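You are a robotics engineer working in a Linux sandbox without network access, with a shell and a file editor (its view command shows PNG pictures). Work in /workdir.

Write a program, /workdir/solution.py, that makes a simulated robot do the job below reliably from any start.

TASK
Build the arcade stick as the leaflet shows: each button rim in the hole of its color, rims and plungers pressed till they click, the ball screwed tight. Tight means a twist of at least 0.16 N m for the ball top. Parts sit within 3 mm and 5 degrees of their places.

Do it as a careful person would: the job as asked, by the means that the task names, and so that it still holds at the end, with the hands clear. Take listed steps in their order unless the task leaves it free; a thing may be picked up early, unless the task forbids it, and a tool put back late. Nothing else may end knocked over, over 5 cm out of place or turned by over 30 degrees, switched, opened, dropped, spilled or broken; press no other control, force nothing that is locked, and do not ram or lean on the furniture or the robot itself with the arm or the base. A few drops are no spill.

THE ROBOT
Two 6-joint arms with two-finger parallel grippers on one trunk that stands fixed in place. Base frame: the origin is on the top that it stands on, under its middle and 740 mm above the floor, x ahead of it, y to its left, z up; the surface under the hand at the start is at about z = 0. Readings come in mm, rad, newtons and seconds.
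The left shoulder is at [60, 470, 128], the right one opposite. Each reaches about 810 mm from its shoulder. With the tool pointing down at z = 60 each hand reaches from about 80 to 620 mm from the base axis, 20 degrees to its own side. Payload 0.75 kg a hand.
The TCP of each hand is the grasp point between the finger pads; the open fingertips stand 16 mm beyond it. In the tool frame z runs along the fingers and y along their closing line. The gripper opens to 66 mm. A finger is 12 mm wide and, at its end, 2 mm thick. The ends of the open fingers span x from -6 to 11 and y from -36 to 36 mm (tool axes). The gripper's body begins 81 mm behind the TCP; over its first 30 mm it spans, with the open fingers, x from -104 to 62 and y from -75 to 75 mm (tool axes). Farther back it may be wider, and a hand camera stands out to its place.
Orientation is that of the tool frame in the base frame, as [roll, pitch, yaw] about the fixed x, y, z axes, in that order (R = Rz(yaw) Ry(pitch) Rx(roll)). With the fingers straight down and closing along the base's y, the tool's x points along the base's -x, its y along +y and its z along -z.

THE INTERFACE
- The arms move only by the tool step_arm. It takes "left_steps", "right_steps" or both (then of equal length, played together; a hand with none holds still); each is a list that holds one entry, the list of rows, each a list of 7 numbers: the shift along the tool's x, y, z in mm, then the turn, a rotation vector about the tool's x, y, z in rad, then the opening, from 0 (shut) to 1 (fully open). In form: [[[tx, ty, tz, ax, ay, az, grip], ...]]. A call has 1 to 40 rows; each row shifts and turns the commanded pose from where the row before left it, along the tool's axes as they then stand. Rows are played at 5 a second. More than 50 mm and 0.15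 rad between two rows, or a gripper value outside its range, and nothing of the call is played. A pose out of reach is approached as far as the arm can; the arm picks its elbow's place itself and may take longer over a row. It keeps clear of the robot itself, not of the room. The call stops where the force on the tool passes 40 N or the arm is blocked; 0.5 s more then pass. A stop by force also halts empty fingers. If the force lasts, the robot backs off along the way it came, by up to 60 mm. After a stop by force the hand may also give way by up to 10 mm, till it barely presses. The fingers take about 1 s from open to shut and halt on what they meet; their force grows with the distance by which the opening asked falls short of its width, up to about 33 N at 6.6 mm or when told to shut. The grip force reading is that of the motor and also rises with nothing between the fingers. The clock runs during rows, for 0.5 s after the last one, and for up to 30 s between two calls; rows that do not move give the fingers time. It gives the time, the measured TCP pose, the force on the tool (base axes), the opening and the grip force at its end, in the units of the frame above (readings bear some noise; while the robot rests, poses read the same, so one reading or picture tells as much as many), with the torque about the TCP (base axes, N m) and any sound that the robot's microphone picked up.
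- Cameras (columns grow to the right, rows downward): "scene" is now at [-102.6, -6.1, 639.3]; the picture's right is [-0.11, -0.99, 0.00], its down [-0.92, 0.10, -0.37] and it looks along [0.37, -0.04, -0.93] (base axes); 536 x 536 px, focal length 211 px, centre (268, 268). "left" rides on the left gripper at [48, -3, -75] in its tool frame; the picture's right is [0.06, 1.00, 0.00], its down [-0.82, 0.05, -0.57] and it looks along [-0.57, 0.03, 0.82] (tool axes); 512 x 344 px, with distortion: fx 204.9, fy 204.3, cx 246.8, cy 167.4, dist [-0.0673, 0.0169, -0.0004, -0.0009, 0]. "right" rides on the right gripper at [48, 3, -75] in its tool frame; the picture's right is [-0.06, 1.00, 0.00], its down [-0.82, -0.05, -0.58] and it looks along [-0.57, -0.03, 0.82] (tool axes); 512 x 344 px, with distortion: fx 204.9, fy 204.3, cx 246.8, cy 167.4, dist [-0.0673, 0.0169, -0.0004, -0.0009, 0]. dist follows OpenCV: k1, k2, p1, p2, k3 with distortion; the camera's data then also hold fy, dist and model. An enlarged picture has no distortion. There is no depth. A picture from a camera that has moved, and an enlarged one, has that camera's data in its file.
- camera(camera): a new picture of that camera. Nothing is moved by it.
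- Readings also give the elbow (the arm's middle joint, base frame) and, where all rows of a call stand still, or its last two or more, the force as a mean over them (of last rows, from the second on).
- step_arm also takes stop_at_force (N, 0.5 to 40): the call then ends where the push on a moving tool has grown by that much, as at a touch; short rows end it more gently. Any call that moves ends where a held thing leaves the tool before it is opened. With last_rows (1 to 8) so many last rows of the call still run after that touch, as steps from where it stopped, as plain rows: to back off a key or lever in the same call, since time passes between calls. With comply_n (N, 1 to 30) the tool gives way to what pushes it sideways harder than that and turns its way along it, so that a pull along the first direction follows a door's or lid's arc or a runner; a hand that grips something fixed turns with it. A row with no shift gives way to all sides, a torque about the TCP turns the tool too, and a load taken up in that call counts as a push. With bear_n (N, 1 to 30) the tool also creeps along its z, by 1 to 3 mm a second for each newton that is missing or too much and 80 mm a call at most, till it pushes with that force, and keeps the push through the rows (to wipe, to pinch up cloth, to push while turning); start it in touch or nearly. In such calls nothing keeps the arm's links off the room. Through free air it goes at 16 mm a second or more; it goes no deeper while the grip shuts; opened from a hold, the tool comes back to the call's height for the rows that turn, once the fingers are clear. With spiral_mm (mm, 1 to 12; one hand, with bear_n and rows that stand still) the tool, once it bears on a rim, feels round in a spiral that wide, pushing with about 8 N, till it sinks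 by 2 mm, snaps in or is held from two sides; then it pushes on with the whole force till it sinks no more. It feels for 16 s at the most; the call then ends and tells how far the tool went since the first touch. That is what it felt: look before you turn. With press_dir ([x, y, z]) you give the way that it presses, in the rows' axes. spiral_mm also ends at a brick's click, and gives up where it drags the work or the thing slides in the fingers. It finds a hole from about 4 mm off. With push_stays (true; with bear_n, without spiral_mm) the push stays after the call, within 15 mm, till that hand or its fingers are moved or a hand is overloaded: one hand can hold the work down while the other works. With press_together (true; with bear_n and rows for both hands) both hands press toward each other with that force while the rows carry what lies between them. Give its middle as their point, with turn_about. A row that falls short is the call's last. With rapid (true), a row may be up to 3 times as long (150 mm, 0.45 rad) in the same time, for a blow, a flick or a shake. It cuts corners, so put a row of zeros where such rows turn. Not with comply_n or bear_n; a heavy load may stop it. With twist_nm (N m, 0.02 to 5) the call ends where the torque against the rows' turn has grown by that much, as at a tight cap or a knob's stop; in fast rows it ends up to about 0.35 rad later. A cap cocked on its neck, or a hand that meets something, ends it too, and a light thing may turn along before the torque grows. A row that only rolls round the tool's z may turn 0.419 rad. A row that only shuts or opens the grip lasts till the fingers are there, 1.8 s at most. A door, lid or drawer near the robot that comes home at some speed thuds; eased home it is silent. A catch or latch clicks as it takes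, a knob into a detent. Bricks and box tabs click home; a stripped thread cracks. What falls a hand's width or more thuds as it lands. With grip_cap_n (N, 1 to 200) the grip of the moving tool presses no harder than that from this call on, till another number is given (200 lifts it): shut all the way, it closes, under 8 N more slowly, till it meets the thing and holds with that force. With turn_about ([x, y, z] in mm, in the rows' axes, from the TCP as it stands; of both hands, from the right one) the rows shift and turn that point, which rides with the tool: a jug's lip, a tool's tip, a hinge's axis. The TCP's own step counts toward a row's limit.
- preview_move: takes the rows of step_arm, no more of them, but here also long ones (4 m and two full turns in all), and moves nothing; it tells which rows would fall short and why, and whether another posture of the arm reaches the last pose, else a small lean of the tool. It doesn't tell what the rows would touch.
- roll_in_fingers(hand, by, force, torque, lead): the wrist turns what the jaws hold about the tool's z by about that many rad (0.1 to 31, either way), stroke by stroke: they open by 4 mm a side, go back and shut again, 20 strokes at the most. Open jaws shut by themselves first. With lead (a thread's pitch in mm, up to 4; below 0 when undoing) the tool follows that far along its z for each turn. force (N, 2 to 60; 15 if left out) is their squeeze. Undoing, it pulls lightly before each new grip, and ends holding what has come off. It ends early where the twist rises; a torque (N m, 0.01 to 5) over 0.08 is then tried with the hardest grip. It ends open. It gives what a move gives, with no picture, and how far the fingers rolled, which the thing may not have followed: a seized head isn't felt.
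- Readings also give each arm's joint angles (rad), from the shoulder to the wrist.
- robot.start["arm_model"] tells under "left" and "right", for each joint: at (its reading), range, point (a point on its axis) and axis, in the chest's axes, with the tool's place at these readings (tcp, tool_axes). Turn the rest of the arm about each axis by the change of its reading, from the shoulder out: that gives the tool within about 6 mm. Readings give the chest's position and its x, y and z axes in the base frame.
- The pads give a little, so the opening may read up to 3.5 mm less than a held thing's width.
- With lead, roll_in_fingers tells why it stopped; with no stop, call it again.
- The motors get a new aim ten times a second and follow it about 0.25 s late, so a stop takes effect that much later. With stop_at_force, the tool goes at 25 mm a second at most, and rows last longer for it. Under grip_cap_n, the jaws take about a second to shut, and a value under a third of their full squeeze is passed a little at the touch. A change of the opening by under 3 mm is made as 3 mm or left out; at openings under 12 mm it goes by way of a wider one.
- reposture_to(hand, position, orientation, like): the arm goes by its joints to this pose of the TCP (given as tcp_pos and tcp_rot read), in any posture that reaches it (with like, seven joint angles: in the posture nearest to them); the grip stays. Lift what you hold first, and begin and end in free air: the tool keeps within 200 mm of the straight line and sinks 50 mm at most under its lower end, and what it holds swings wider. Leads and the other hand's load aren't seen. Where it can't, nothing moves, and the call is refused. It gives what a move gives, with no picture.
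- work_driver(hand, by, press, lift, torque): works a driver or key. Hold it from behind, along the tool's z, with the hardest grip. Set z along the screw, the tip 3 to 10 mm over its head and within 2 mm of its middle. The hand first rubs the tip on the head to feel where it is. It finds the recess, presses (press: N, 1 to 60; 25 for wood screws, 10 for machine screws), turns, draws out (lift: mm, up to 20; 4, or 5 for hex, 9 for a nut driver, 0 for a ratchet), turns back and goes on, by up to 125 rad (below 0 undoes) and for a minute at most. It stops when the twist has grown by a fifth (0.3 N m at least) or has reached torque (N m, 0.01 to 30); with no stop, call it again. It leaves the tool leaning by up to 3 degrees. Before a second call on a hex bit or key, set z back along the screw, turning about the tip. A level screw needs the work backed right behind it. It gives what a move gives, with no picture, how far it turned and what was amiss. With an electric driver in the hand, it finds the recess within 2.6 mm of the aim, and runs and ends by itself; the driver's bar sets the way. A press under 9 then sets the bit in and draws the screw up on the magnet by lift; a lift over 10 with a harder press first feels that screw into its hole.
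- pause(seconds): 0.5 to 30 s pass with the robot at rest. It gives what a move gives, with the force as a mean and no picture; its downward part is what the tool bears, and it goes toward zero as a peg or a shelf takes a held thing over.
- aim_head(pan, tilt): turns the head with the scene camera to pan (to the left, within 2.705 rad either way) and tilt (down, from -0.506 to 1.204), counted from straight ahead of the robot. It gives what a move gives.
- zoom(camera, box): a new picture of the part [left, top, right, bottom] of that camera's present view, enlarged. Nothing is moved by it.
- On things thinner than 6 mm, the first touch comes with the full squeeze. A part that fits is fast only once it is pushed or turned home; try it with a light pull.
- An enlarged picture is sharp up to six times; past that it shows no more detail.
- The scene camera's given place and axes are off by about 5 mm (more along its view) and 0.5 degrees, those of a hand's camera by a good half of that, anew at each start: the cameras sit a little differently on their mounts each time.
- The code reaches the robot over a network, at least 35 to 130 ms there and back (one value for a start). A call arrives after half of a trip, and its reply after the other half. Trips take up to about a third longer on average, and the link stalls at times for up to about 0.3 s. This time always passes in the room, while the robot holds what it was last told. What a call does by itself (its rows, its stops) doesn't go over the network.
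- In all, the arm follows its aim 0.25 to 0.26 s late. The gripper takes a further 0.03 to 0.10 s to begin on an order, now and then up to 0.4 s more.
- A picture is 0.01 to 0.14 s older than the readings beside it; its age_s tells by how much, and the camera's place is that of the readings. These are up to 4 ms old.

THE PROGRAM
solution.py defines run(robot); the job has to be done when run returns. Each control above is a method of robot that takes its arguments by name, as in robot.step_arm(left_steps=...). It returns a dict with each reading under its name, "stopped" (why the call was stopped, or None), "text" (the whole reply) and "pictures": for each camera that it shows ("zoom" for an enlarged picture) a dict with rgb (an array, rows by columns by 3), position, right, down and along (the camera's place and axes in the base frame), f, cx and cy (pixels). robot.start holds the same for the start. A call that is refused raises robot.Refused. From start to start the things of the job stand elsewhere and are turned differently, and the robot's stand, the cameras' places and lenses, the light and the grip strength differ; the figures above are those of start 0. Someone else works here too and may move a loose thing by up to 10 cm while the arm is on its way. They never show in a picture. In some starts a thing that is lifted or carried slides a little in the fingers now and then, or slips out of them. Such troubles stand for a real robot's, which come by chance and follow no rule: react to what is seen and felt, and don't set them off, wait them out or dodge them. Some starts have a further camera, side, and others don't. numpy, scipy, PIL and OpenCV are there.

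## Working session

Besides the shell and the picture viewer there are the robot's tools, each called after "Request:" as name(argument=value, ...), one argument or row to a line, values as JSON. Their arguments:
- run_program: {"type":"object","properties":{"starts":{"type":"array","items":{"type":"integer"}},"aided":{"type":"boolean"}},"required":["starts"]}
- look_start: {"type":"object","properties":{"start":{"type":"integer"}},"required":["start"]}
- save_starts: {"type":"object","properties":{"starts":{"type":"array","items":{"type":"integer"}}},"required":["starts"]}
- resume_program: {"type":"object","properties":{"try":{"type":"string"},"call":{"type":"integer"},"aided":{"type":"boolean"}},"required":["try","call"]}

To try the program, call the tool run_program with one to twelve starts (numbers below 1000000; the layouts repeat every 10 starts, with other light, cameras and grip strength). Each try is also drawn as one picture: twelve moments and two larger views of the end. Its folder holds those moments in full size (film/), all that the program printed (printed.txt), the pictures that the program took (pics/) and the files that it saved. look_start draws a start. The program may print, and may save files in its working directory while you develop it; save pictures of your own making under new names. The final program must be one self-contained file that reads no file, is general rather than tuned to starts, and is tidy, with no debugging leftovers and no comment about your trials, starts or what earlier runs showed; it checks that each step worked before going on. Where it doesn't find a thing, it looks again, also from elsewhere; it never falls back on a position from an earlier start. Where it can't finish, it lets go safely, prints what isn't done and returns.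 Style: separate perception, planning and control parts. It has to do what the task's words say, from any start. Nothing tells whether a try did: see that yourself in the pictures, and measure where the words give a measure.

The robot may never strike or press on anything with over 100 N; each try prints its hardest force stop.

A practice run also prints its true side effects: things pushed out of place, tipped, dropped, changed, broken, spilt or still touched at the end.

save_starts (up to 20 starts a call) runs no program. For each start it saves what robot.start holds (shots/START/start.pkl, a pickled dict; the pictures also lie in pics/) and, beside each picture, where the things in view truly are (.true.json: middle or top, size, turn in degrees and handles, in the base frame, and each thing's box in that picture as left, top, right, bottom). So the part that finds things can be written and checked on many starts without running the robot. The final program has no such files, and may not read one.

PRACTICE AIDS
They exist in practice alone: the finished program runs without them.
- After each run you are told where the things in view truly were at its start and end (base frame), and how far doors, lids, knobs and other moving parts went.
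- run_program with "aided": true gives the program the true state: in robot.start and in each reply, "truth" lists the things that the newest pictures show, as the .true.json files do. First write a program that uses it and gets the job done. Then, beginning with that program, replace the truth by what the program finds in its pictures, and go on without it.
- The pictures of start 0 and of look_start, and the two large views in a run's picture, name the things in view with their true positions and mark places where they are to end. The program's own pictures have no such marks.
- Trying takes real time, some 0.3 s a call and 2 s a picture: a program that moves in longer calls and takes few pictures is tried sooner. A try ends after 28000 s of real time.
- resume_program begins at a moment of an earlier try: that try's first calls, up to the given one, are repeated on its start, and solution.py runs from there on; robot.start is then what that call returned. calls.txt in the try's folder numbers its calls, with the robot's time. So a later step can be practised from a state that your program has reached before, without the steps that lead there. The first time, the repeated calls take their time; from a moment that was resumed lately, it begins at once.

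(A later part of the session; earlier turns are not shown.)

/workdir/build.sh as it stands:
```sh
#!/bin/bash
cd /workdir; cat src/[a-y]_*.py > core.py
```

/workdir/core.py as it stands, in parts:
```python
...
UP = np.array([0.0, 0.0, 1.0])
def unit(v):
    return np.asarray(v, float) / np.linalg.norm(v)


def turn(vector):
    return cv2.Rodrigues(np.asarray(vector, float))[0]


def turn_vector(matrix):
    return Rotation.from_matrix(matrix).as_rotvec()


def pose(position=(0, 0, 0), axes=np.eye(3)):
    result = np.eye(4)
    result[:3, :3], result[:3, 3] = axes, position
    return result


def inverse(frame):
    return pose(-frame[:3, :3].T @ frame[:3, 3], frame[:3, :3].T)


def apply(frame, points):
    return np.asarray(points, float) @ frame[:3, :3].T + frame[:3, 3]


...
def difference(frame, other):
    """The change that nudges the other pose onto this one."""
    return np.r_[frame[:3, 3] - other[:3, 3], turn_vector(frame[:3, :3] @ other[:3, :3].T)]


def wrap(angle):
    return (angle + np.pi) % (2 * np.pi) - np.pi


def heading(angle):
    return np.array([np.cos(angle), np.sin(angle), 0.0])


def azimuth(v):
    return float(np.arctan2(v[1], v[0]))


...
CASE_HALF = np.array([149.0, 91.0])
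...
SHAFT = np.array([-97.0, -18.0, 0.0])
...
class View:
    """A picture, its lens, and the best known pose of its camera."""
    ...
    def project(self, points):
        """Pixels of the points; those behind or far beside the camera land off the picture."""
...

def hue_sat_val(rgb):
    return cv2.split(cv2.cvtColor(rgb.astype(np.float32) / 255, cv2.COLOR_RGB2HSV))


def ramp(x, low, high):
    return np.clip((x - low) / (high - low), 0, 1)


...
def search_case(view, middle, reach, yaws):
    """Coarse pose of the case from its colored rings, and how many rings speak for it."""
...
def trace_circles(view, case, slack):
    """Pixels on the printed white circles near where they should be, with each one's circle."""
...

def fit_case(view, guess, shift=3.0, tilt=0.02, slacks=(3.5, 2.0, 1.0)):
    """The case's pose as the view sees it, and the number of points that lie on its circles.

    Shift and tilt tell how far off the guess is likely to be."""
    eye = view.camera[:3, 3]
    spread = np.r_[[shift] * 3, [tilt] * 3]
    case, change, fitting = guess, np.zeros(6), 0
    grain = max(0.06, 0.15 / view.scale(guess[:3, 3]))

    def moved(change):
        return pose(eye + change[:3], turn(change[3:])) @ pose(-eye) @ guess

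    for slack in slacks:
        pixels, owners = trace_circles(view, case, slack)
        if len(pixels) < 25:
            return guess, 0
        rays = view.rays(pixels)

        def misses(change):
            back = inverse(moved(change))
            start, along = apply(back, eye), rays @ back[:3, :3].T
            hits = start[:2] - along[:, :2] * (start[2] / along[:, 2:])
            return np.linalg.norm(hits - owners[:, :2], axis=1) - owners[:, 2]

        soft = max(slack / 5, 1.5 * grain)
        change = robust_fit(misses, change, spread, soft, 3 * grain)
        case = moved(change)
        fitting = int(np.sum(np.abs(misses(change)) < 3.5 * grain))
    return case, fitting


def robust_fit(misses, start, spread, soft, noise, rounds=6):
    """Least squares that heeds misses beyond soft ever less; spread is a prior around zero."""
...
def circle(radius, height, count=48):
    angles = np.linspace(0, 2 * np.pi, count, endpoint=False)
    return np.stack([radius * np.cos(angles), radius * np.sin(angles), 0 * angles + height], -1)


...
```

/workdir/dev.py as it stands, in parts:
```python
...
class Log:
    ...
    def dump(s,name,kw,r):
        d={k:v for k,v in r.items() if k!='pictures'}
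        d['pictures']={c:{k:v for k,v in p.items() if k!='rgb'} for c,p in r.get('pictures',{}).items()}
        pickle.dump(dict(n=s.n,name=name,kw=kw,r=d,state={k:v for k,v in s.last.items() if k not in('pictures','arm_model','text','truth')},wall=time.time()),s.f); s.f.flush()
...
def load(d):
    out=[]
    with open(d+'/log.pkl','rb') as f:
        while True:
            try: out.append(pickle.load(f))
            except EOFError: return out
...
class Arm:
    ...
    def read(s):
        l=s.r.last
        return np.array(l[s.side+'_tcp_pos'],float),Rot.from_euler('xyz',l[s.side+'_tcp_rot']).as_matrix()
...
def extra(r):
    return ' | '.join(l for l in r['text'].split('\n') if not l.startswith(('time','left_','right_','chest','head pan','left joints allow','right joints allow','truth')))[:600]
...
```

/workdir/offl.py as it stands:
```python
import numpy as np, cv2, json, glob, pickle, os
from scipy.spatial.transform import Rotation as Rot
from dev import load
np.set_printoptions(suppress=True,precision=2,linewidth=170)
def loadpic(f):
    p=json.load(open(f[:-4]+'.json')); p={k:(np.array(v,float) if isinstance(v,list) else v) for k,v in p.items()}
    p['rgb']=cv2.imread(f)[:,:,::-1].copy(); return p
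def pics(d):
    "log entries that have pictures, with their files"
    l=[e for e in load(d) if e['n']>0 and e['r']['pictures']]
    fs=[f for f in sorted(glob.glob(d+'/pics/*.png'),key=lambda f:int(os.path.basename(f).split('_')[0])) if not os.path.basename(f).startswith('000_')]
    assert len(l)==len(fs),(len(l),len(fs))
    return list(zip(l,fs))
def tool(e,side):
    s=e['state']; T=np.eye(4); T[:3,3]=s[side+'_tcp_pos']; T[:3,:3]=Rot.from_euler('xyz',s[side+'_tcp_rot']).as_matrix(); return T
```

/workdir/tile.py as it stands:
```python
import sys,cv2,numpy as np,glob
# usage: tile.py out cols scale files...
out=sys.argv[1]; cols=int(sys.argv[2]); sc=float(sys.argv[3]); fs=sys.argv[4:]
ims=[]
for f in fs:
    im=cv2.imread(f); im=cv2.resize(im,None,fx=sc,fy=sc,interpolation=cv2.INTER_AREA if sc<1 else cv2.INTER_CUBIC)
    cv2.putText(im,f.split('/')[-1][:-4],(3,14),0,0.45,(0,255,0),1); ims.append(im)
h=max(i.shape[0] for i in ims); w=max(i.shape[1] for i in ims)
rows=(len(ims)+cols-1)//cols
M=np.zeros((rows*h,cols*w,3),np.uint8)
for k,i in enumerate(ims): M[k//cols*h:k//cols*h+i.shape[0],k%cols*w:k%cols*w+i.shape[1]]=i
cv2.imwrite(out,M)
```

```bash
cd /workdir && cat > src/k_arm.py <<'E'


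# ----------------------------------------------------------------------------------------------
# Planning
# ----------------------------------------------------------------------------------------------

def facing(yaw, lean=0.0):
    """Tool axes with the fingers down and the camera looking toward yaw; lean tips them that way."""
    return turn(UP * yaw) @ turn([0, -lean, 0]) @ np.diag([-1.0, 1, -1])


def tools_at(point, local, yaws, leans):
    """For all these yaws and leans, the poses that put a point of the tool's frame on a point."""
    turned = [facing(yaw, lean) for lean in leans for yaw in yaws]
    return np.array([pose(point - axes @ local, axes) for axes in turned])


def raised(tools, height):
    return pose(UP * height) @ tools


def angle_between(first, second):
    return np.arccos(np.clip(np.sum(first * second, axis=-1), -1, 1))


class Arm:
    """An arm's geometry, and how its true pose differs from its readings.

    The errors are: six joint offsets, a shift of the foot, a shift and a turn of the camera."""

    SPREAD = np.r_[[0.06] * 6, [20.0] * 3, [3.0] * 3, [0.006] * 3]

    def __init__(self, start, side):
        model = start["arm_model"][side]
        joints = np.array([*(model["point"][k] for k in (1, 3, 5)), model["tcp"]])
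        self.links = np.linalg.norm(np.diff(joints, axis=0), axis=1)
        self.shoulder = joints[0] + start["chest position"]
        self.mount = inverse(read_tool(start, side)) @ View(start["pictures"][side]).camera
        self.errors = np.zeros(15)

    @property
    def foot(self):
        return self.shoulder * [1, 1, 0] + self.errors[6:9]

    def joints(self, tools):
        """A point on each of the six joints' axes, and their directions, with the elbow up."""
        upper, fore, hand = self.links
        along = tools[..., :3, 2]
        wrist = tools[..., :3, 3] - hand * along
        span = wrist - self.shoulder
        stretch = np.linalg.norm(span, axis=-1, keepdims=True)
        out = unit(span * [1, 1, 0])
        rise = np.arcsin(span[..., 2:] / stretch) + np.arccos(
            np.clip((upper ** 2 + stretch ** 2 - fore ** 2) / (2 * upper * stretch), -1, 1))
        elbow = self.shoulder + upper * (np.cos(rise) * out + np.sin(rise) * UP)
        normal, forearm = np.cross(UP, out), unit(wrist - elbow)
        return ([self.shoulder, self.shoulder, elbow, wrist, wrist, wrist],
                [UP, normal, normal, forearm, unit(np.cross(forearm, along)), along])

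    def bends(self, tools):
        """Stretch, forearm roll, wrist pitch and wrist roll at these true poses."""
        tools = pose(-self.errors[6:9]) @ tools
        pivots, (_, normal, _, forearm, hinge, along) = self.joints(tools)
        closing = tools[..., :3, 1]
        return (np.linalg.norm(pivots[3] - self.shoulder, axis=-1),
                np.arctan2(np.sum(np.cross(normal, hinge) * forearm, -1), np.sum(normal * hinge, -1)),
                angle_between(forearm, along),
                np.arctan2(np.sum(np.cross(hinge, closing) * along, -1), np.sum(hinge * closing, -1)))

    def strain(self, tools):
        """A cost of these poses: none in the middle of the joints' ranges, BARRED at their ends."""
        stretch, twist, pitch, roll = self.bends(tools)
        used = np.max([ramp(stretch, 520, 594), ramp(stretch, 240, 165), ramp(pitch, 0.65, 0.28),
                       ramp(pitch, 1.75, 2.05), ramp(np.abs(twist), 0.7, 1.9),
                       ramp(np.abs(roll), 2.45, 2.85)], axis=0)
        return np.where(used < 1, 3 * used ** 2, BARRED)

    def offset(self, tool, offsets):
        for pivot, axis, angle in reversed(list(zip(*self.joints(tool), offsets))):
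            spin = turn(axis * angle)
            tool = pose(pivot - spin @ pivot, spin) @ tool
        return tool

    def true(self, reading):
        return pose(self.errors[6:9]) @ self.offset(reading, self.errors[:6])

    def reading_for(self, tool):
        return self.offset(pose(-self.errors[6:9]) @ tool, -self.errors[:6])

    def camera(self, tool):
        return tool @ pose(self.errors[9:12], turn(self.errors[12:])) @ self.mount

    def calibrate(self, case, sightings):
        """Fits the errors to sightings of the case's circles; gives each one's typical miss."""
        def misses(errors):
            self.errors = errors
            return [circle_misses(inverse(case) @ self.camera(self.true(reading)), rays, owners)
                    for reading, rays, owners in sightings]

        for soft in (20.0, 2.0, 0.3):
            self.errors = robust_fit(lambda errors: np.concatenate(misses(errors)), self.errors,
                                     self.SPREAD, soft, 0.6)
        return [float(np.median(np.abs(each))) for each in misses(self.errors)]
E
cat > src/l_room.py <<'E'


BARRED = 1000.0
PINCH = np.array([2.7, 0.0, 12.0])   # where the ends of the pads hold a part, in the tool's frame
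TIPS = np.array([2.7, 0.0, 16.0])


def box_points(low, high, step):
    spans = [np.linspace(a, b, int((b - a) / step) + 2) for a, b in zip(low, high)]
    return np.stack(np.meshgrid(*spans), -1).reshape(-1, 3)


def finger_points(gap):
    """Points on the fingers when they stand this far apart, in the tool's frame."""
    points = []
    for back in (0, 4, 8, 14, 20, 28, 36, 46, 58, 70, 85):
        near, far = 7.7 + 0.19 * back, -2.3 - 0.38 * back
        thick, thin = 2 + min(0.47 * back, 26), 2 + 0.11 * back
        for x, y in ((near, 0), (near, thick), (far, thin), ((near + far) / 2, (thick + thin) / 2)):
            points += [(x, sign * (gap / 2 + y), 16 - back) for sign in (-1, 1)]
    return np.array(points)


BODY_POINTS = np.vstack([box_points((-45, -75, -125), (40, 75, -81), 28),
                         box_points((-104, -25, -111), (-60, 25, -81), 28),
                         box_points((-115, -25, -160), (-115, 25, -111), 28),
                         box_points((-35, -35, -235), (35, 35, -160), 45),
                         [(x, y, z) for x, z in ((65, -63), (78, -82), (48, -75), (60, -120))
                          for y in (-24, 0, 24)]])


class Heights:
    """How high things stand on the table, on a grid."""

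    CELL, CORNER, SHAPE = 2.0, np.array([-250.0, -800.0]), (525, 800)

    def __init__(self):
        self.map = np.zeros(self.SHAPE, np.float32)
        self.grown = {}

    @classmethod
    def cells(cls, points):
        return (np.asarray(points)[..., :2] - cls.CORNER) / cls.CELL

    @classmethod
    def places(cls):
        rows, cols = np.indices(cls.SHAPE)
        return np.stack([cls.CORNER[0] + cls.CELL * rows, cls.CORNER[1] + cls.CELL * cols,
                         0.0 * rows], -1)

    def add(self, points, height=None):
        """Adds a convex thing by points on it."""
        corners = cv2.convexHull(np.round(8 * self.cells(points)[:, ::-1]).astype(np.int32))
        layer = np.zeros_like(self.map)
        cv2.fillConvexPoly(layer, corners, float(height or np.max(points[:, 2])), shift=3)
        np.maximum(self.map, layer, out=self.map)

    def around(self, margin):
        """The map with all things made wider by the margin."""
        steps = round(margin / self.CELL)
        if steps == 0:
            return self.map
        if steps not in self.grown:
            shape = cv2.MORPH_RECT if steps % 5 in (2, 4) else cv2.MORPH_CROSS
            self.grown[steps] = cv2.dilate(self.around((steps - 1) * self.CELL),
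                                           cv2.getStructuringElement(shape, (3, 3)))
        return self.grown[steps]

    def gaps(self, points, margin):
        """How far the points are above the widened things."""
        cells = np.clip(np.round(self.cells(points)).astype(int), 0, np.array(self.SHAPE) - 1)
        return points[..., 2] - self.around(margin)[cells[..., 0], cells[..., 1]]

    def crowding(self, tools, local, margins):
        """A cost of these poses for points of the tool: BARRED within the first of the margins
        (sideways, upward), less within the others."""
        points = local @ tools[:, :3, :3].transpose(0, 2, 1) + tools[:, None, :3, 3]
        return sum(cost * (self.gaps(points, side).min(axis=1) < above)
                   for cost, (side, above) in zip((BARRED, 4, 1), margins))


CLOSE = ((2, 0.4), (4, 0.4), (8, 0.4))
CLEAR = ((6, 4), (16, 9), (30, 20))
WIDE = ((8, 12), (20, 24), (34, 34))


def glide(first, last, step=30.0, long_way=False):
    """Poses on the straight way to the last one, turning about the vertical as asked."""
    spin = wrap(azimuth(last[:3, 1]) - azimuth(first[:3, 1]))
    spin -= long_way * np.copysign(2 * np.pi, spin)
    tip = turn_vector(first[:3, :3].T @ turn(-UP * spin) @ last[:3, :3])
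    shift = last[:3, 3] - first[:3, 3]
    count = int(max(np.linalg.norm(shift) / step, np.linalg.norm([spin, *tip]) / 0.115)) + 1
    return [pose(first[:3, 3] + share * shift,
                 turn(UP * spin * share) @ first[:3, :3] @ turn(tip * share))
            for share in np.arange(1, count + 1) / count]


def plan_route(arm, room, local, first, last):
    """The cheapest of several ways between two poses, and its cost."""
    inward = -np.sign(arm.foot[1])
    lowest = max(first[2, 3], last[2, 3])
    ways = [([first, last], False)]
    for height in [lowest] + [z for z in (110, 140, 175, 220) if z > lowest + 10]:
        start, end = (raised(tool, height - tool[2, 3]) for tool in (first, last))
        ways += [([first, start, end, last], long_way) for long_way in (False, True)]
        for bearing in (0.3, 0.8):
            place = arm.foot + 310 * heading(inward * bearing) + UP * height
            via = pose(place, facing(inward * bearing))
            ways += [([first, start, via, end, last], False), ([first, via, last], False)]
    best = (np.inf, None)
    for corners, long_way in ways:
        route = []
        for a, b in zip(corners, corners[1:]):
            if np.abs(a - b).max() > 1e-6:
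                route += glide(a, b, long_way=long_way and a is corners[1]) + [b]
        tools = np.array(route or [last])
        cost = np.sum(0.2 * arm.strain(tools) + room.crowding(tools, local, WIDE) + 0.3)
        best = min(best, (cost, tools), key=lambda way: way[0])
    return best[1], best[0]
E
cat > src/p_hand.py <<'E'


# ----------------------------------------------------------------------------------------------
# Control
# ----------------------------------------------------------------------------------------------

class Trouble(Exception):
    """A step did not work."""


class Hand:
    """Moves one arm to true poses, and takes pictures with its camera."""

    SPAN = 66.0

    def __init__(self, robot, side):
        self.robot, self.side = robot, side
        self.arm = Arm(robot.start, side)
        self.lens = View(robot.start["pictures"][side])
        self.gap = self.SPAN
        self.note(robot.start)
        self.command = self.reading
        self.adrift = True

    def note(self, reply):
        self.reply = reply
        self.reading = read_tool(reply, self.side)
        self.width = reply[self.side + "_gripper_width"]
        self.force = np.array(reply[self.side + "_ft_force"], float)

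    @property
    def tool(self):
        return self.arm.true(self.reading)

    def play(self, aims, **options):
        """Leads the command through these poses; tells if it got to the end."""
        for at in range(0, len(aims), 40):
            rows = []
            for aim in aims[at:at + 40]:
                step, self.command = inverse(self.command) @ aim, aim
                rows.append([*step[:3, 3].tolist(), *turn_vector(step[:3, :3]).tolist(),
                             self.gap / self.SPAN])
            self.note(self.robot.step_arm(**{self.side + "_steps": [rows]}, **options))
            if self.reply["stopped"] or "short by" in self.reply["text"]:
                self.command = self.reading
                self.adrift = True
                return False
        return True

    def anchor(self):
        """In free air: makes the robot's commanded pose and the one kept here the same again."""
        if self.adrift:
            angles = Rotation.from_matrix(self.command[:3, :3]).as_euler("xyz")
            self.note(self.robot.reposture_to(
                hand=self.side, position=self.command[:3, 3].tolist(), orientation=angles.tolist(),
                like=list(self.reply[self.side + "_joint angles"])))
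            self.adrift = False

    def follow(self, tools):
        aims = [self.arm.reading_for(tool) for tool in tools]
        return self.play(glide(self.command, aims[0], 40) + aims[1:])

    def set_gap(self, gap):
        self.gap = float(np.clip(gap, 0, self.SPAN))
        self.play([self.command])

    def look(self, points=None):
        """An enlarged picture that takes in these points, or the whole view."""
        self.lens.camera = self.arm.camera(self.tool)
        picture = self.robot.zoom(camera=self.side, box=box_around(self.lens, points))
        view = View(picture["pictures"]["zoom"])
        view.reading = view.camera @ inverse(self.arm.mount)
        view.camera = self.arm.camera(self.arm.true(view.reading))
        return view
E
python - <<'E'
import re
s=open('/workdir/src/a_head.py').read()
s=s.replace("return np.asarray(v, float) / np.linalg.norm(v)","return np.asarray(v, float) / np.linalg.norm(v, axis=-1, keepdims=True)")
s+='''

def read_tool(reply, side):
    axes = Rotation.from_euler("xyz", reply[side + "_tcp_rot"]).as_matrix()
    return pose(reply[side + "_tcp_pos"], axes)
'''
open('/workdir/src/a_head.py','w').write(s)
s=open('/workdir/src/c_view.py').read()
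old=s[s.index("        rays = view.rays(pixels)\n\n        def misses"):s.index("        soft = max(slack / 5")]
s=s.replace(old,'''        rays = view.rays(pixels) @ view.camera[:3, :3]

        def misses(change):
            return circle_misses(inverse(moved(change)) @ view.camera, rays, owners)

''')
s=s.replace('''def fit_case(''','''def circle_misses(camera, rays, owners):
    """How far off their circles these rays of a camera meet the top, in the case's frame."""
    along = rays @ camera[:3, :3].T
    hits = camera[:2, 3] - along[:, :2] * (camera[2, 3] / along[:, 2:])
    return np.linalg.norm(hits - owners[:, :2], axis=1) - owners[:, 2]


def fit_case(''')
s=s.replace('''def hue_sat_val(''','''def box_around(view, points):
    """The part of the view that shows these points: of its shape, and a sixth of it at least."""
    if points is None:
        return [0, 0, *view.size.tolist()]
    pixels = np.clip(view.project(points), 0, view.size)
    low, high = pixels.min(axis=0), pixels.max(axis=0)
    size = view.size * np.clip(np.max((high - low) / view.size), 1 / 6, 1)
    corner = np.clip((low + high - size) / 2, 0, view.size - size)
    return np.round(np.r_[corner, corner + size]).astype(int).tolist()


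def hue_sat_val(''')
open('/workdir/src/c_view.py','w').write(s)
E
./build.sh; cat > t_arm.py <<'E'
from core import *
from offl import *
import time
L=load('runs/007_start2')
for side in ('left','right'):
    a=Arm(L[0]['r']|{'pictures':{side:loadpic(f'runs/007_start2/pics/000_{side}.png')}},side)
    print(a.links,a.shoulder,a.mount)
    for e in L[1::6]:
        s=e['state']; T=read_tool(s,side)
        print(np.array(a.bends(T)),np.array(s[side+'_joint angles'])[4:],a.joints(T)[0][2]-s[side+'_elbow'],a.strain(T))
E
python t_arm.py
```

```text
[305.9  300.06 199.73] [ 60. 470. 128.] [[  0.06  -0.82  -0.58  47.82]
 [  1.     0.05   0.03  -2.63]
 [  0.    -0.58   0.82 -74.82]
 [  0.     0.     0.     1.  ]]
[542.33   0.     1.71  -0.91] [0.   1.71 0.91] [-0.04  0.02 -0.4 ] 0.2730916201257935
[349.2    0.12   1.44   1.83] [-0.12  1.45 -1.83] [-0.59  0.46  0.16] 0.0
[585.32  -0.02   1.8    1.77] [ 0.02  1.8  -1.77] [-0.04 -0.02  0.19] 2.3375562163951216
[468.53   0.08   1.52   1.25] [-0.08  1.52 -1.25] [ 0.01 -0.31 -0.13] 0.0
[314.86   0.01   1.28   0.76] [-0.01  1.28 -0.76] [0.05 0.24 0.37] 0.0
[442.69  -0.06   1.34   0.43] [ 0.06  1.34 -0.44] [-0.6   0.6   0.09] 0.0
[356.74   0.01   1.48  -0.47] [-0.01  1.48  0.47] [-0.09 -0.31  0.27] 0.0
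[404.54  -0.01   1.64  -0.27] [0.01 1.64 0.27] [-0.49  0.52  0.21] 0.0
[405.2   -0.01   1.64  -0.27] [0.01 1.64 0.27] [-0.26  0.52  0.25] 0.0
[405.57  -0.01   1.64  -0.27] [0.01 1.64 0.27] [-0.06  0.38  0.29] 0.0
[405.78  -0.01   1.64  -0.27] [0.01 1.64 0.27] [0.04 0.34 0.31] 0.0
[405.84  -0.01   1.64  -0.27] [0.01 1.64 0.27] [0.13 0.31 0.33] 0.0
[405.93  -0.01   1.64  -0.27] [0.01 1.64 0.27] [-0.72  0.41  0.15] 0.0
[406.14  -0.01   1.64  -0.27] [0.01 1.64 0.27] [-0.28  0.26  0.23] 0.0
[305.86 300.02 199.81] [  60. -470.  128.] [[ -0.06  -0.82  -0.58  47.02]
 [  1.    -0.05  -0.03   2.73]
 [  0.    -0.58   0.82 -75.5 ]
 [  0.     0.     0.     1.  ]]
[408.83   0.01   1.64   0.28] [0.01 1.64 0.28] [ 0.35 -0.27 -0.25] 0.0
[408.03   0.01   1.64   0.28] [0.01 1.64 0.28] [ 0.34 -0.31 -0.28] 0.0
[407.76   0.01   1.64   0.28] [0.01 1.64 0.28] [-0.2  -0.44 -0.36] 0.0
[407.33   0.01   1.64   0.28] [0.01 1.64 0.28] [0.15 0.43 0.36] 0.0
[407.11   0.01   1.64   0.28] [0.01 1.64 0.28] [-0.64  0.15  0.23] 0.0
[407.14   0.01   1.64   0.28] [0.01 1.64 0.28] [0.14 0.04 0.38] 0.0
[407.18   0.01   1.64   0.28] [0.01 1.64 0.28] [-0.03 -0.02  0.36] 0.0
[354.9   -0.02   1.47  -1.91] [-0.02  1.47 -1.91] [ 0.4  -0.12 -0.35] 0.0
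[588.06   0.02   1.8   -2.29] [ 0.02  1.8  -2.29] [ 0.23 -0.17  0.35] 2.5380726767731505
[431.87  -0.07   1.28  -1.71] [-0.07  1.28 -1.71] [-0.06 -0.23  0.09] 0.0
[355.57  -0.     1.48  -0.66] [-0.    1.48 -0.66] [-0.55 -0.16 -0.19] 0.0
[433.82   0.01   1.28  -0.51] [ 0.01  1.28 -0.51] [-0.89  0.04  0.31] 0.0
[312.9   -0.01   1.26   0.71] [-0.01  1.26  0.71] [-0.45 -0.24  0.15] 0.0
[524.59  -0.     1.46   0.09] [-0.    1.46  0.09] [-0.59 -0.69 -0.05] 0.0115630990661972
```

```bash
cd /workdir && cat > exp1.py <<'E'
from core import *
from dev import Log, extra
import sys, pickle
np.set_printoptions(suppress=True,precision=2,linewidth=170)
def sweet(distance): return np.array([48,0,-75])+distance*np.array([-0.24,0,0.97])
def case_corners(case,grow=0):
    return apply(case,[(a*(CASE_HALF[0]+grow),b*(CASE_HALF[1]+grow),0) for a in (-1,1) for b in (-1,1)])
def make_room(case,hands,leaf=450):
    room=Heights(); room.add(case_corners(case,3)); room.add(apply(case,SHAFT+circle(6,44)))
    room.add(circle(60,700))
    for h in hands: room.add(h.arm.foot+circle(105,200))
    for k in range(8): room.add(np.array([(x,y,35*(k+1)) for x in (leaf+6*k,600) for y in (-250,250)]))
    return room
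def calibration_poses(arm, room, case, count=8):
    yaws=np.arange(24)*np.pi/12
    tools=np.concatenate([tools_at(apply(case,[10,0,0]),sweet(d),yaws,(-0.5,-0.25,0.05,0.35)) for d in (190,260)])
    local=np.vstack([BODY_POINTS,finger_points(66)])
    tools=tools[arm.strain(tools)+room.crowding(tools,local,((35,35),))<2.5]
    feat=np.column_stack([*arm.bends(tools),tools[:,2,2]])/[110,0.4,0.4,1.2,1]
    chosen=[int(np.argmax(feat[:,3]))]
    while len(chosen)<count:
        chosen.append(int(np.argmax(np.linalg.norm(feat[:,None]-feat[chosen],axis=2).min(axis=1))))
    print(len(tools),'candidates'); 
    return tools[sorted(chosen,key=lambda k:feat[k,3])]
def travel(h,room,goal,load=np.zeros((0,3))):
    h.anchor()
    route,cost=plan_route(h.arm,room,np.vstack([BODY_POINTS,finger_points(h.gap),load]),h.arm.true(h.command),goal)
    ok=h.follow(route); print('  travel',h.side,goal[:3,3],len(route),round(cost,1),ok,difference(h.tool,goal)*[1,1,1,57,57,57],extra(h.reply))
def park(h,room):
    travel(h,room,pose(h.arm.foot+[300,0,200],facing(0)))
def calibrate(h,room,case):
    sightings=[]
    for tool in calibration_poses(h.arm,room,case):
        travel(h,room,tool); h.play([h.command]*2)
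        v=h.look(case_corners(case,10 if len(sightings)<2 else -10))
        c,sc=search_case(v,case[:2,3],60,azimuth(case[:3,0])+np.radians(np.arange(-10,11,2)))
        c2,n=fit_case(v,c,15,0.08,slacks=(6,5,4,3,2,1.5,1,1))
        print('view',np.array(h.arm.bends(tool)),round(sc,1),n,difference(c2,case)*[1,1,1,57,57,57])
        if n>120:
            px,ow=trace_circles(v,c2,1.0); sightings.append((v.reading,v.rays(px)@v.camera[:3,:3],ow))
            m=h.arm.calibrate(case,sightings)
    e=h.arm.errors; print('CAL',h.side,np.array(m),np.degrees(e[:6]),e[6:12],np.degrees(e[12:]))
    h.sightings=sightings
def fingers(h,name):
    v=h.look(apply(h.tool,[(2.7,s*(h.width/2+6),16) for s in(-1,1)])); T=h.arm.true(v.reading)
    im=cv2.resize(v.rgb.astype(np.uint8)[:,:,::-1],None,fx=2,fy=2)
    for u in v.project(apply(T,[(x,s*h.width/2,16) for s in(-1,1) for x in (7.7,-2.3)]))*2: cv2.circle(im,(int(u[0]),int(u[1])),2,(0,255,0),-1)
    cv2.imwrite(name,im[200:500])
def setup(r):
    v=View(r.start['pictures']['scene'])
    case,sc=search_case(v,(270,0),220,np.radians(np.arange(0,360,2))); print('case',case[:3,3],np.degrees(azimuth(case[:3,0])),sc)
    hands=[Hand(r,s) for s in ('left','right')]
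    room=make_room(case,hands)
    park(hands[1],room)
    for h in hands:
        calibrate(h,room,case); park(h,room); h.set_gap(20); fingers(h,h.side+'_fing.png')
    return case,hands,room
E
cat > solution.py <<'E'
import sys; sys.path.insert(0,'/workdir')
from exp1 import *
def run(robot):
    sys.stdout=open('out.txt','w',buffering=1)
    r=Log(robot)
    case,hands,room=setup(r)
    pickle.dump(dict(n=r.n,case=case,hands=[{k:v for k,v in h.__dict__.items() if k not in('robot',)} for h in hands]),open('state.pkl','wb'))
E
```

```text
(no output)
```

Request:
run_program(
  starts=[0,2,4],
)

```text
start 0: the program ran to its end; ended at 89 s after 58 calls; force stops 0; side effects: none; picture: runs/009_start0/film.png
truly, at the start (base frame, mm): arcade stick case middle [208.0, -60.0, 47.0], turned -89.0 degrees; dust cover middle [370.0, -267.0, 15.0], turned -86.0 degrees; shaft sleeve middle [303.0, -456.0, 14.0], turned -64.0 degrees; red button rim middle [253.0, 264.0, 12.0], turned -81.0 degrees; yellow button rim middle [11.0, 285.0, 12.0], turned 122.0 degrees; green button rim middle [316.0, 261.0, 12.0], turned -148.0 degrees; blue button rim middle [327.0, 137.0, 12.0], turned -165.0 degrees; orange button rim middle [491.0, 220.0, 12.0], turned 63.0 degrees; purple button rim middle [70.0, 165.0, 12.0], turned -130.0 degrees; pink button rim middle [414.0, -49.0, 12.0], turned 152.0 degrees; teal button rim middle [401.0, 266.0, 12.0], turned 40.0 degrees; white plunger middle [55.0, -240.0, 11.0], turned -169.0 degrees; white plunger middle [402.0, -175.0, 11.0], turned -86.0 degrees; white plunger middle [6.0, -124.0, 11.0], turned -115.0 degrees; white plunger middle [257.0, -325.0, 11.0], turned 109.0 degrees; white plunger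 middle [433.0, -456.0, 11.0], turned 101.0 degrees
truly, at the end (base frame, mm): arcade stick case middle [208.0, -60.0, 47.0], turned -89.0 degrees; dust cover middle [370.0, -267.0, 15.0], turned -86.0 degrees; shaft sleeve middle [303.0, -456.0, 14.0], turned -64.0 degrees; red button rim middle [253.0, 264.0, 12.0], turned -81.0 degrees; yellow button rim middle [11.0, 285.0, 12.0], turned 122.0 degrees; green button rim middle [316.0, 261.0, 12.0], turned -148.0 degrees; blue button rim middle [327.0, 137.0, 12.0], turned -165.0 degrees; orange button rim middle [491.0, 220.0, 12.0], turned 63.0 degrees; purple button rim middle [70.0, 165.0, 12.0], turned -130.0 degrees; pink button rim middle [414.0, -49.0, 12.0], turned 152.0 degrees; teal button rim middle [401.0, 266.0, 12.0], turned 40.0 degrees; white plunger middle [55.0, -240.0, 11.0], turned -169.0 degrees; white plunger middle [402.0, -175.0, 11.0], turned -86.0 degrees; white plunger middle [6.0, -124.0, 11.0], turned -115.0 degrees; white plunger middle [257.0, -325.0, 11.0], turned 109.0 degrees; white plunger middle [433.0, -456.0, 11.0], turned 101.0 degrees

start 2: the program ran to its end; ended at 105 s after 58 calls; force stops 0; side effects: none; picture: runs/009_start2/film.png
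truly, at the start (base frame, mm): arcade stick case middle [286.0, 12.0, 47.0], turned -92.0 degrees; dust cover middle [459.0, -138.0, 15.0], turned -93.0 degrees; shaft sleeve middle [166.0, -385.0, 14.0], turned -162.0 degrees; red button rim middle [373.0, 288.0, 12.0], turned 66.0 degrees; yellow button rim middle [407.0, 209.0, 12.0], turned -19.0 degrees; green button rim middle [375.0, 467.0, 12.0], turned 33.0 degrees; blue button rim middle [307.0, 270.0, 12.0], turned 63.0 degrees; orange button rim middle [435.0, 44.0, 12.0], turned 56.0 degrees; purple button rim middle [148.0, 284.0, 12.0], turned -35.0 degrees; pink button rim middle [248.0, 231.0, 12.0], turned 70.0 degrees; teal button rim middle [432.0, 143.0, 12.0], turned -161.0 degrees; white plunger middle [142.0, 38.0, 11.0], turned 139.0 degrees; white plunger middle [306.0, -279.0, 11.0], turned 179.0 degrees; white plunger middle [359.0, -454.0, 11.0], turned 9.0 degrees; white plunger middle [524.0, -304.0, 11.0], turned -149.0 degrees; white plunger middle [85.0, -155.0, 11.0], turned -38.0 degrees
truly, at the end (base frame, mm): arcade stick case middle [286.0, 12.0, 47.0], turned -92.0 degrees; dust cover middle [459.0, -138.0, 15.0], turned -93.0 degrees; shaft sleeve middle [166.0, -385.0, 14.0], turned -162.0 degrees; red button rim middle [373.0, 288.0, 12.0], turned 66.0 degrees; yellow button rim middle [407.0, 209.0, 12.0], turned -19.0 degrees; green button rim middle [375.0, 467.0, 12.0], turned 33.0 degrees; blue button rim middle [307.0, 270.0, 12.0], turned 63.0 degrees; orange button rim middle [435.0, 44.0, 12.0], turned 56.0 degrees; purple button rim middle [148.0, 284.0, 12.0], turned -35.0 degrees; pink button rim middle [248.0, 231.0, 12.0], turned 70.0 degrees; teal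 button rim middle [432.0, 143.0, 12.0], turned -161.0 degrees; white plunger middle [142.0, 38.0, 11.0], turned 139.0 degrees; white plunger middle [306.0, -279.0, 11.0], turned 179.0 degrees; white plunger middle [359.0, -454.0, 11.0], turned 9.0 degrees; white plunger middle [524.0, -304.0, 11.0], turned -149.0 degrees; white plunger middle [85.0, -155.0, 11.0], turned -38.0 degrees

start 4: the program ran to its end; ended at 107 s after 59 calls; force stops 0; side effects: none; picture: runs/009_start4/film.png
truly, at the start (base frame, mm): arcade stick case middle [255.0, -50.0, 47.0], turned -90.0 degrees; dust cover middle [367.0, -284.0, 15.0], turned -87.0 degrees; shaft sleeve middle [424.0, -156.0, 14.0], turned -61.0 degrees; red button rim middle [64.0, 322.0, 12.0], turned 175.0 degrees; yellow button rim middle [219.0, 239.0, 12.0], turned -109.0 degrees; green button rim middle [258.0, 164.0, 12.0], turned -162.0 degrees; blue button rim middle [217.0, 316.0, 12.0], turned -125.0 degrees; orange button rim middle [328.0, 249.0, 12.0], turned 76.0 degrees; purple button rim middle [129.0, 316.0, 12.0], turned 69.0 degrees; pink button rim middle [26.0, 220.0, 12.0], turned -73.0 degrees; teal button rim middle [137.0, 249.0, 12.0], turned -86.0 degrees; white plunger middle [36.0, -164.0, 11.0], turned 46.0 degrees; white plunger middle [300.0, -264.0, 11.0], turned -1.0 degrees; white plunger middle [265.0, -329.0, 11.0], turned -63.0 degrees; white plunger middle [102.0, -237.0, 11.0], turned 28.0 degrees; white plunger middle [377.0, -208.0, 11.0], turned 122.0 degrees
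truly, at the end (base frame, mm): arcade stick case middle [255.0, -50.0, 47.0], turned -90.0 degrees; dust cover middle [367.0, -284.0, 15.0], turned -87.0 degrees; shaft sleeve middle [424.0, -156.0, 14.0], turned -61.0 degrees; red button rim middle [64.0, 322.0, 12.0], turned 175.0 degrees; yellow button rim middle [219.0, 239.0, 12.0], turned -109.0 degrees; green button rim middle [258.0, 164.0, 12.0], turned -162.0 degrees; blue button rim middle [217.0, 316.0, 12.0], turned -125.0 degrees; orange button rim middle [328.0, 249.0, 12.0], turned 76.0 degrees; purple button rim middle [129.0, 316.0, 12.0], turned 69.0 degrees; pink button rim middle [26.0, 220.0, 12.0], turned -73.0 degrees; teal button rim middle [137.0, 249.0, 12.0], turned -86.0 degrees; white plunger middle [36.0, -164.0, 11.0], turned 46.0 degrees; white plunger middle [300.0, -264.0, 11.0], turned -1.0 degrees; white plunger middle [265.0, -329.0, 11.0], turned -63.0 degrees; white plunger middle [102.0, -237.0, 11.0], turned 28.0 degrees; white plunger middle [377.0, -208.0, 11.0], turned 122.0 degrees
```

```bash
cd /workdir && cut -c1-200 runs/009_start0/out.txt; grep -h -E "CAL|case|cand" runs/009_start[24]/out.txt; python tile.py a.png 2 0.8 runs/009_start*/*_fing.png
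```

```text
case [202. -64.  50.] -87.99999999999999 6.328071594238281
  travel right [ 359.9 -470.   200. ] 8 3.4 True [ 0.8   0.4  -8.9  -0.09  1.88  0.21] 
25 candidates
  travel left [202.35 -19.49 144.77] 32 10.5 True [ 0.55  1.89 -2.17  0.34  0.18 -0.39] 
view [460.69  -0.22   0.82  -2.68] 5.3 349 [ 7.74 -1.48  0.59  0.92 -2.72 -0.68]
  travel left [209.95 -45.63 155.31] 5 2.0 True [ 1.15  3.02 -6.92  0.91  0.55  0.4 ] 
view [547.81  -0.14   1.34  -2.54] 5.0 330 [ 1.08 -2.61 -0.08  0.29 -0.26  0.54]
  travel left [217.29 -48.11 225.25] 4 401.8 True [-0.31  0.93 -7.17  0.78  0.03  0.22] 
view [594.37  -0.2    1.73  -2.3 ] 7.1 414 [-0.75  2.72 -0.49  0.05  0.1   0.11]
  travel left [229.6  -26.79 144.77] 5 1.9 True [  0.71   1.66 -22.36   2.71   1.05   0.02] 
view [506.55  -0.47   1.12  -1.97] 4.8 284 [-1.01 -0.3   0.71  1.12 -0.13 -0.02]
  travel left [249.55 -46.74 144.77] 6 3.0 True [-1.07  1.52 -7.25  0.89  0.15  0.21] 
view [580.83  -0.5    1.61  -1.57] 6.5 380 [-0.2  -0.08  0.27  0.59  0.06 -0.05]
  travel left [193.23 -39.97 153.5 ] 25 8.2 True [-0.71  3.15 -8.2   1.1   0.32  0.16] 
view [507.68  -0.02   1.06   0.04] 7.1 353 [-2.06 -1.16  0.84  0.87 -0.75  0.15]
  travel left [219.96 -43.49 153.5 ] 8 2.5 True [-0.81  2.66 -7.56  1.07  0.37  0.13] 
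view [541.82  -0.29   1.3    0.99] 6.4 378 [-0.17 -0.19  0.46  0.13  0.04 -0.01]
  travel left [232.85 -56.38 153.5 ] 6 3.7 True [-0.89  1.43 -7.49  0.81  0.12  0.34] 
view [588.6   -0.35   1.66   1.46] 7.2 436 [ 0.14 -0.01  0.16  0.26  0.06 -0.03]
CAL left [0.11 0.2  0.08 0.08 0.1  0.14 0.12 0.07] [ 1.64 -0.32 -0.   -4.35  0.17  2.45] [-6.64  2.56  0.21 -5.46  1.3   6.29] [ 0.18 -0.06  0.02]
  travel left [353.26 472.56 200.21] 24 7.5 True [-4.16 -1.68 -2.55 -0.08  0.69 -0.22] 
115 candidates
  travel right [ 175.1  -121.2   144.77] 41 14.4 True [-1.3  -0.4  -0.97 -0.24  0.04  0.23] 
view [334.87  -0.2    0.71  -2.74] 5.9 374 [ 4.4  -3.72  3.88  0.65  3.17 -3.61]
  travel right [276.64 -73.99 211.52] 14 5.7 True [-0.77  0.82 -6.05 -0.44  0.35  0.39] 
view [564.78   0.3    1.91  -2.13] 6.9 428 [ 1.52 -2.94 -2.78  0.19  0.39 -0.02]
  travel right [227.26 -98.9  153.5 ] 8 2.5 True [  2.5   -0.21 -13.48  -1.8    1.22   0.12] 
view [445.48   0.36   1.28  -1.48] 5.4 328 [-0.03  1.44  0.19  0.24  0.13  0.13]
  travel right [190.73 -94.12 226.26] 13 3.9 True [-0.49 -1.35 -4.75 -0.59  0.28  0.07] 
view [488.83  -0.01   1.54   0.18] 7.3 430 [1.61 0.05 0.39 0.18 0.28 0.01]
  travel right [ 184.74 -104.5   153.5 ] 4 1.2 True [ -1.58   0.72 -10.29  -1.75   0.53  -0.09] 
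view [383.42  -0.09   0.92   0.26] 7.0 392 [ 0.34  0.1  -0.2  -0.14  0.44  0.04]
  travel right [274.67 -73.99 212.41] 13 5.1 True [-1.19 -0.13 -5.41 -0.78  0.17  0.37] 
view [568.34   0.42   1.99   1.  ] 6.6 418 [-0.25  0.55  0.22  0.27  0.82 -0.1 ]
  travel right [ 202.35 -128.5   144.77] 15 4.7 True [ 1.09 -0.32 -8.44 -1.31  1.01  0.25] 
view [344.58   0.36   0.78   2.39] 6.8 380 [-0.31 -0.31 -0.27  0.02  0.29 -0.02]
  travel right [202.35 -70.93 159.28] 6 3.5 True [-1.28 -3.06 -4.1  -0.67  0.38 -0.01] 
view [491.25  -0.02   1.47   2.8 ] 7.0 389 [ 0.01  0.01 -0.   -0.16  0.75 -0.01]
CAL right [0.08 0.18 0.13 0.09 0.14 0.11 0.13 0.11] [ 0.76  0.87 -0.1  -2.27 -0.62 -1.92] [-4.79  1.25 -0.25 -2.45 -0.03  0.48] [ 0.22  0.26 -0.02]
  travel right [ 355.11 -468.75  199.75] 16 5.0 True [-2.94  0.72 -3.56  0.02  0.46 -0.09] 
case [286.   4.  50.] -91.99999999999999 5.47639274597168
80 candidates
CAL left [0.11 0.06 0.11 0.09 0.08 0.09 0.13 0.09] [ 0.43 -0.06  0.09 -1.    0.21 -0.7 ] [ 2.52 -4.2  -1.32  0.7  -4.58 -1.43] [ 0.21 -0.15 -0.01]
87 candidates
CAL right [0.1  0.08 0.05 0.09 0.07 0.07 0.09 0.07] [ 0.55  0.57 -0.73 -1.55  1.92 -3.91] [ 5.65 -2.93 -2.53 -0.35 -1.74  1.56] [ 0.02 -0.27 -0.04]
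case [254. -50.  50.] -90.00000000000001 6.23931360244751
32 candidates
CAL left [0.14 0.09 0.07 0.08 0.11 0.1  0.08 0.1 ] [-0.01  0.06 -0.12  0.03 -0.21 -4.7 ] [-0.01  4.48 -1.62  0.21 -2.36 -4.74] [-0.11  0.11 -0.05]
120 candidates
CAL right [0.17 0.16 0.15 0.11 0.16 0.07 0.19 0.14] [-0.01  0.2   0.38 -0.78 -2.3  -1.63] [-5.53  5.14 -0.37 -2.43  0.04  3.15] [ 0.02 -0.2  -0.02]
```

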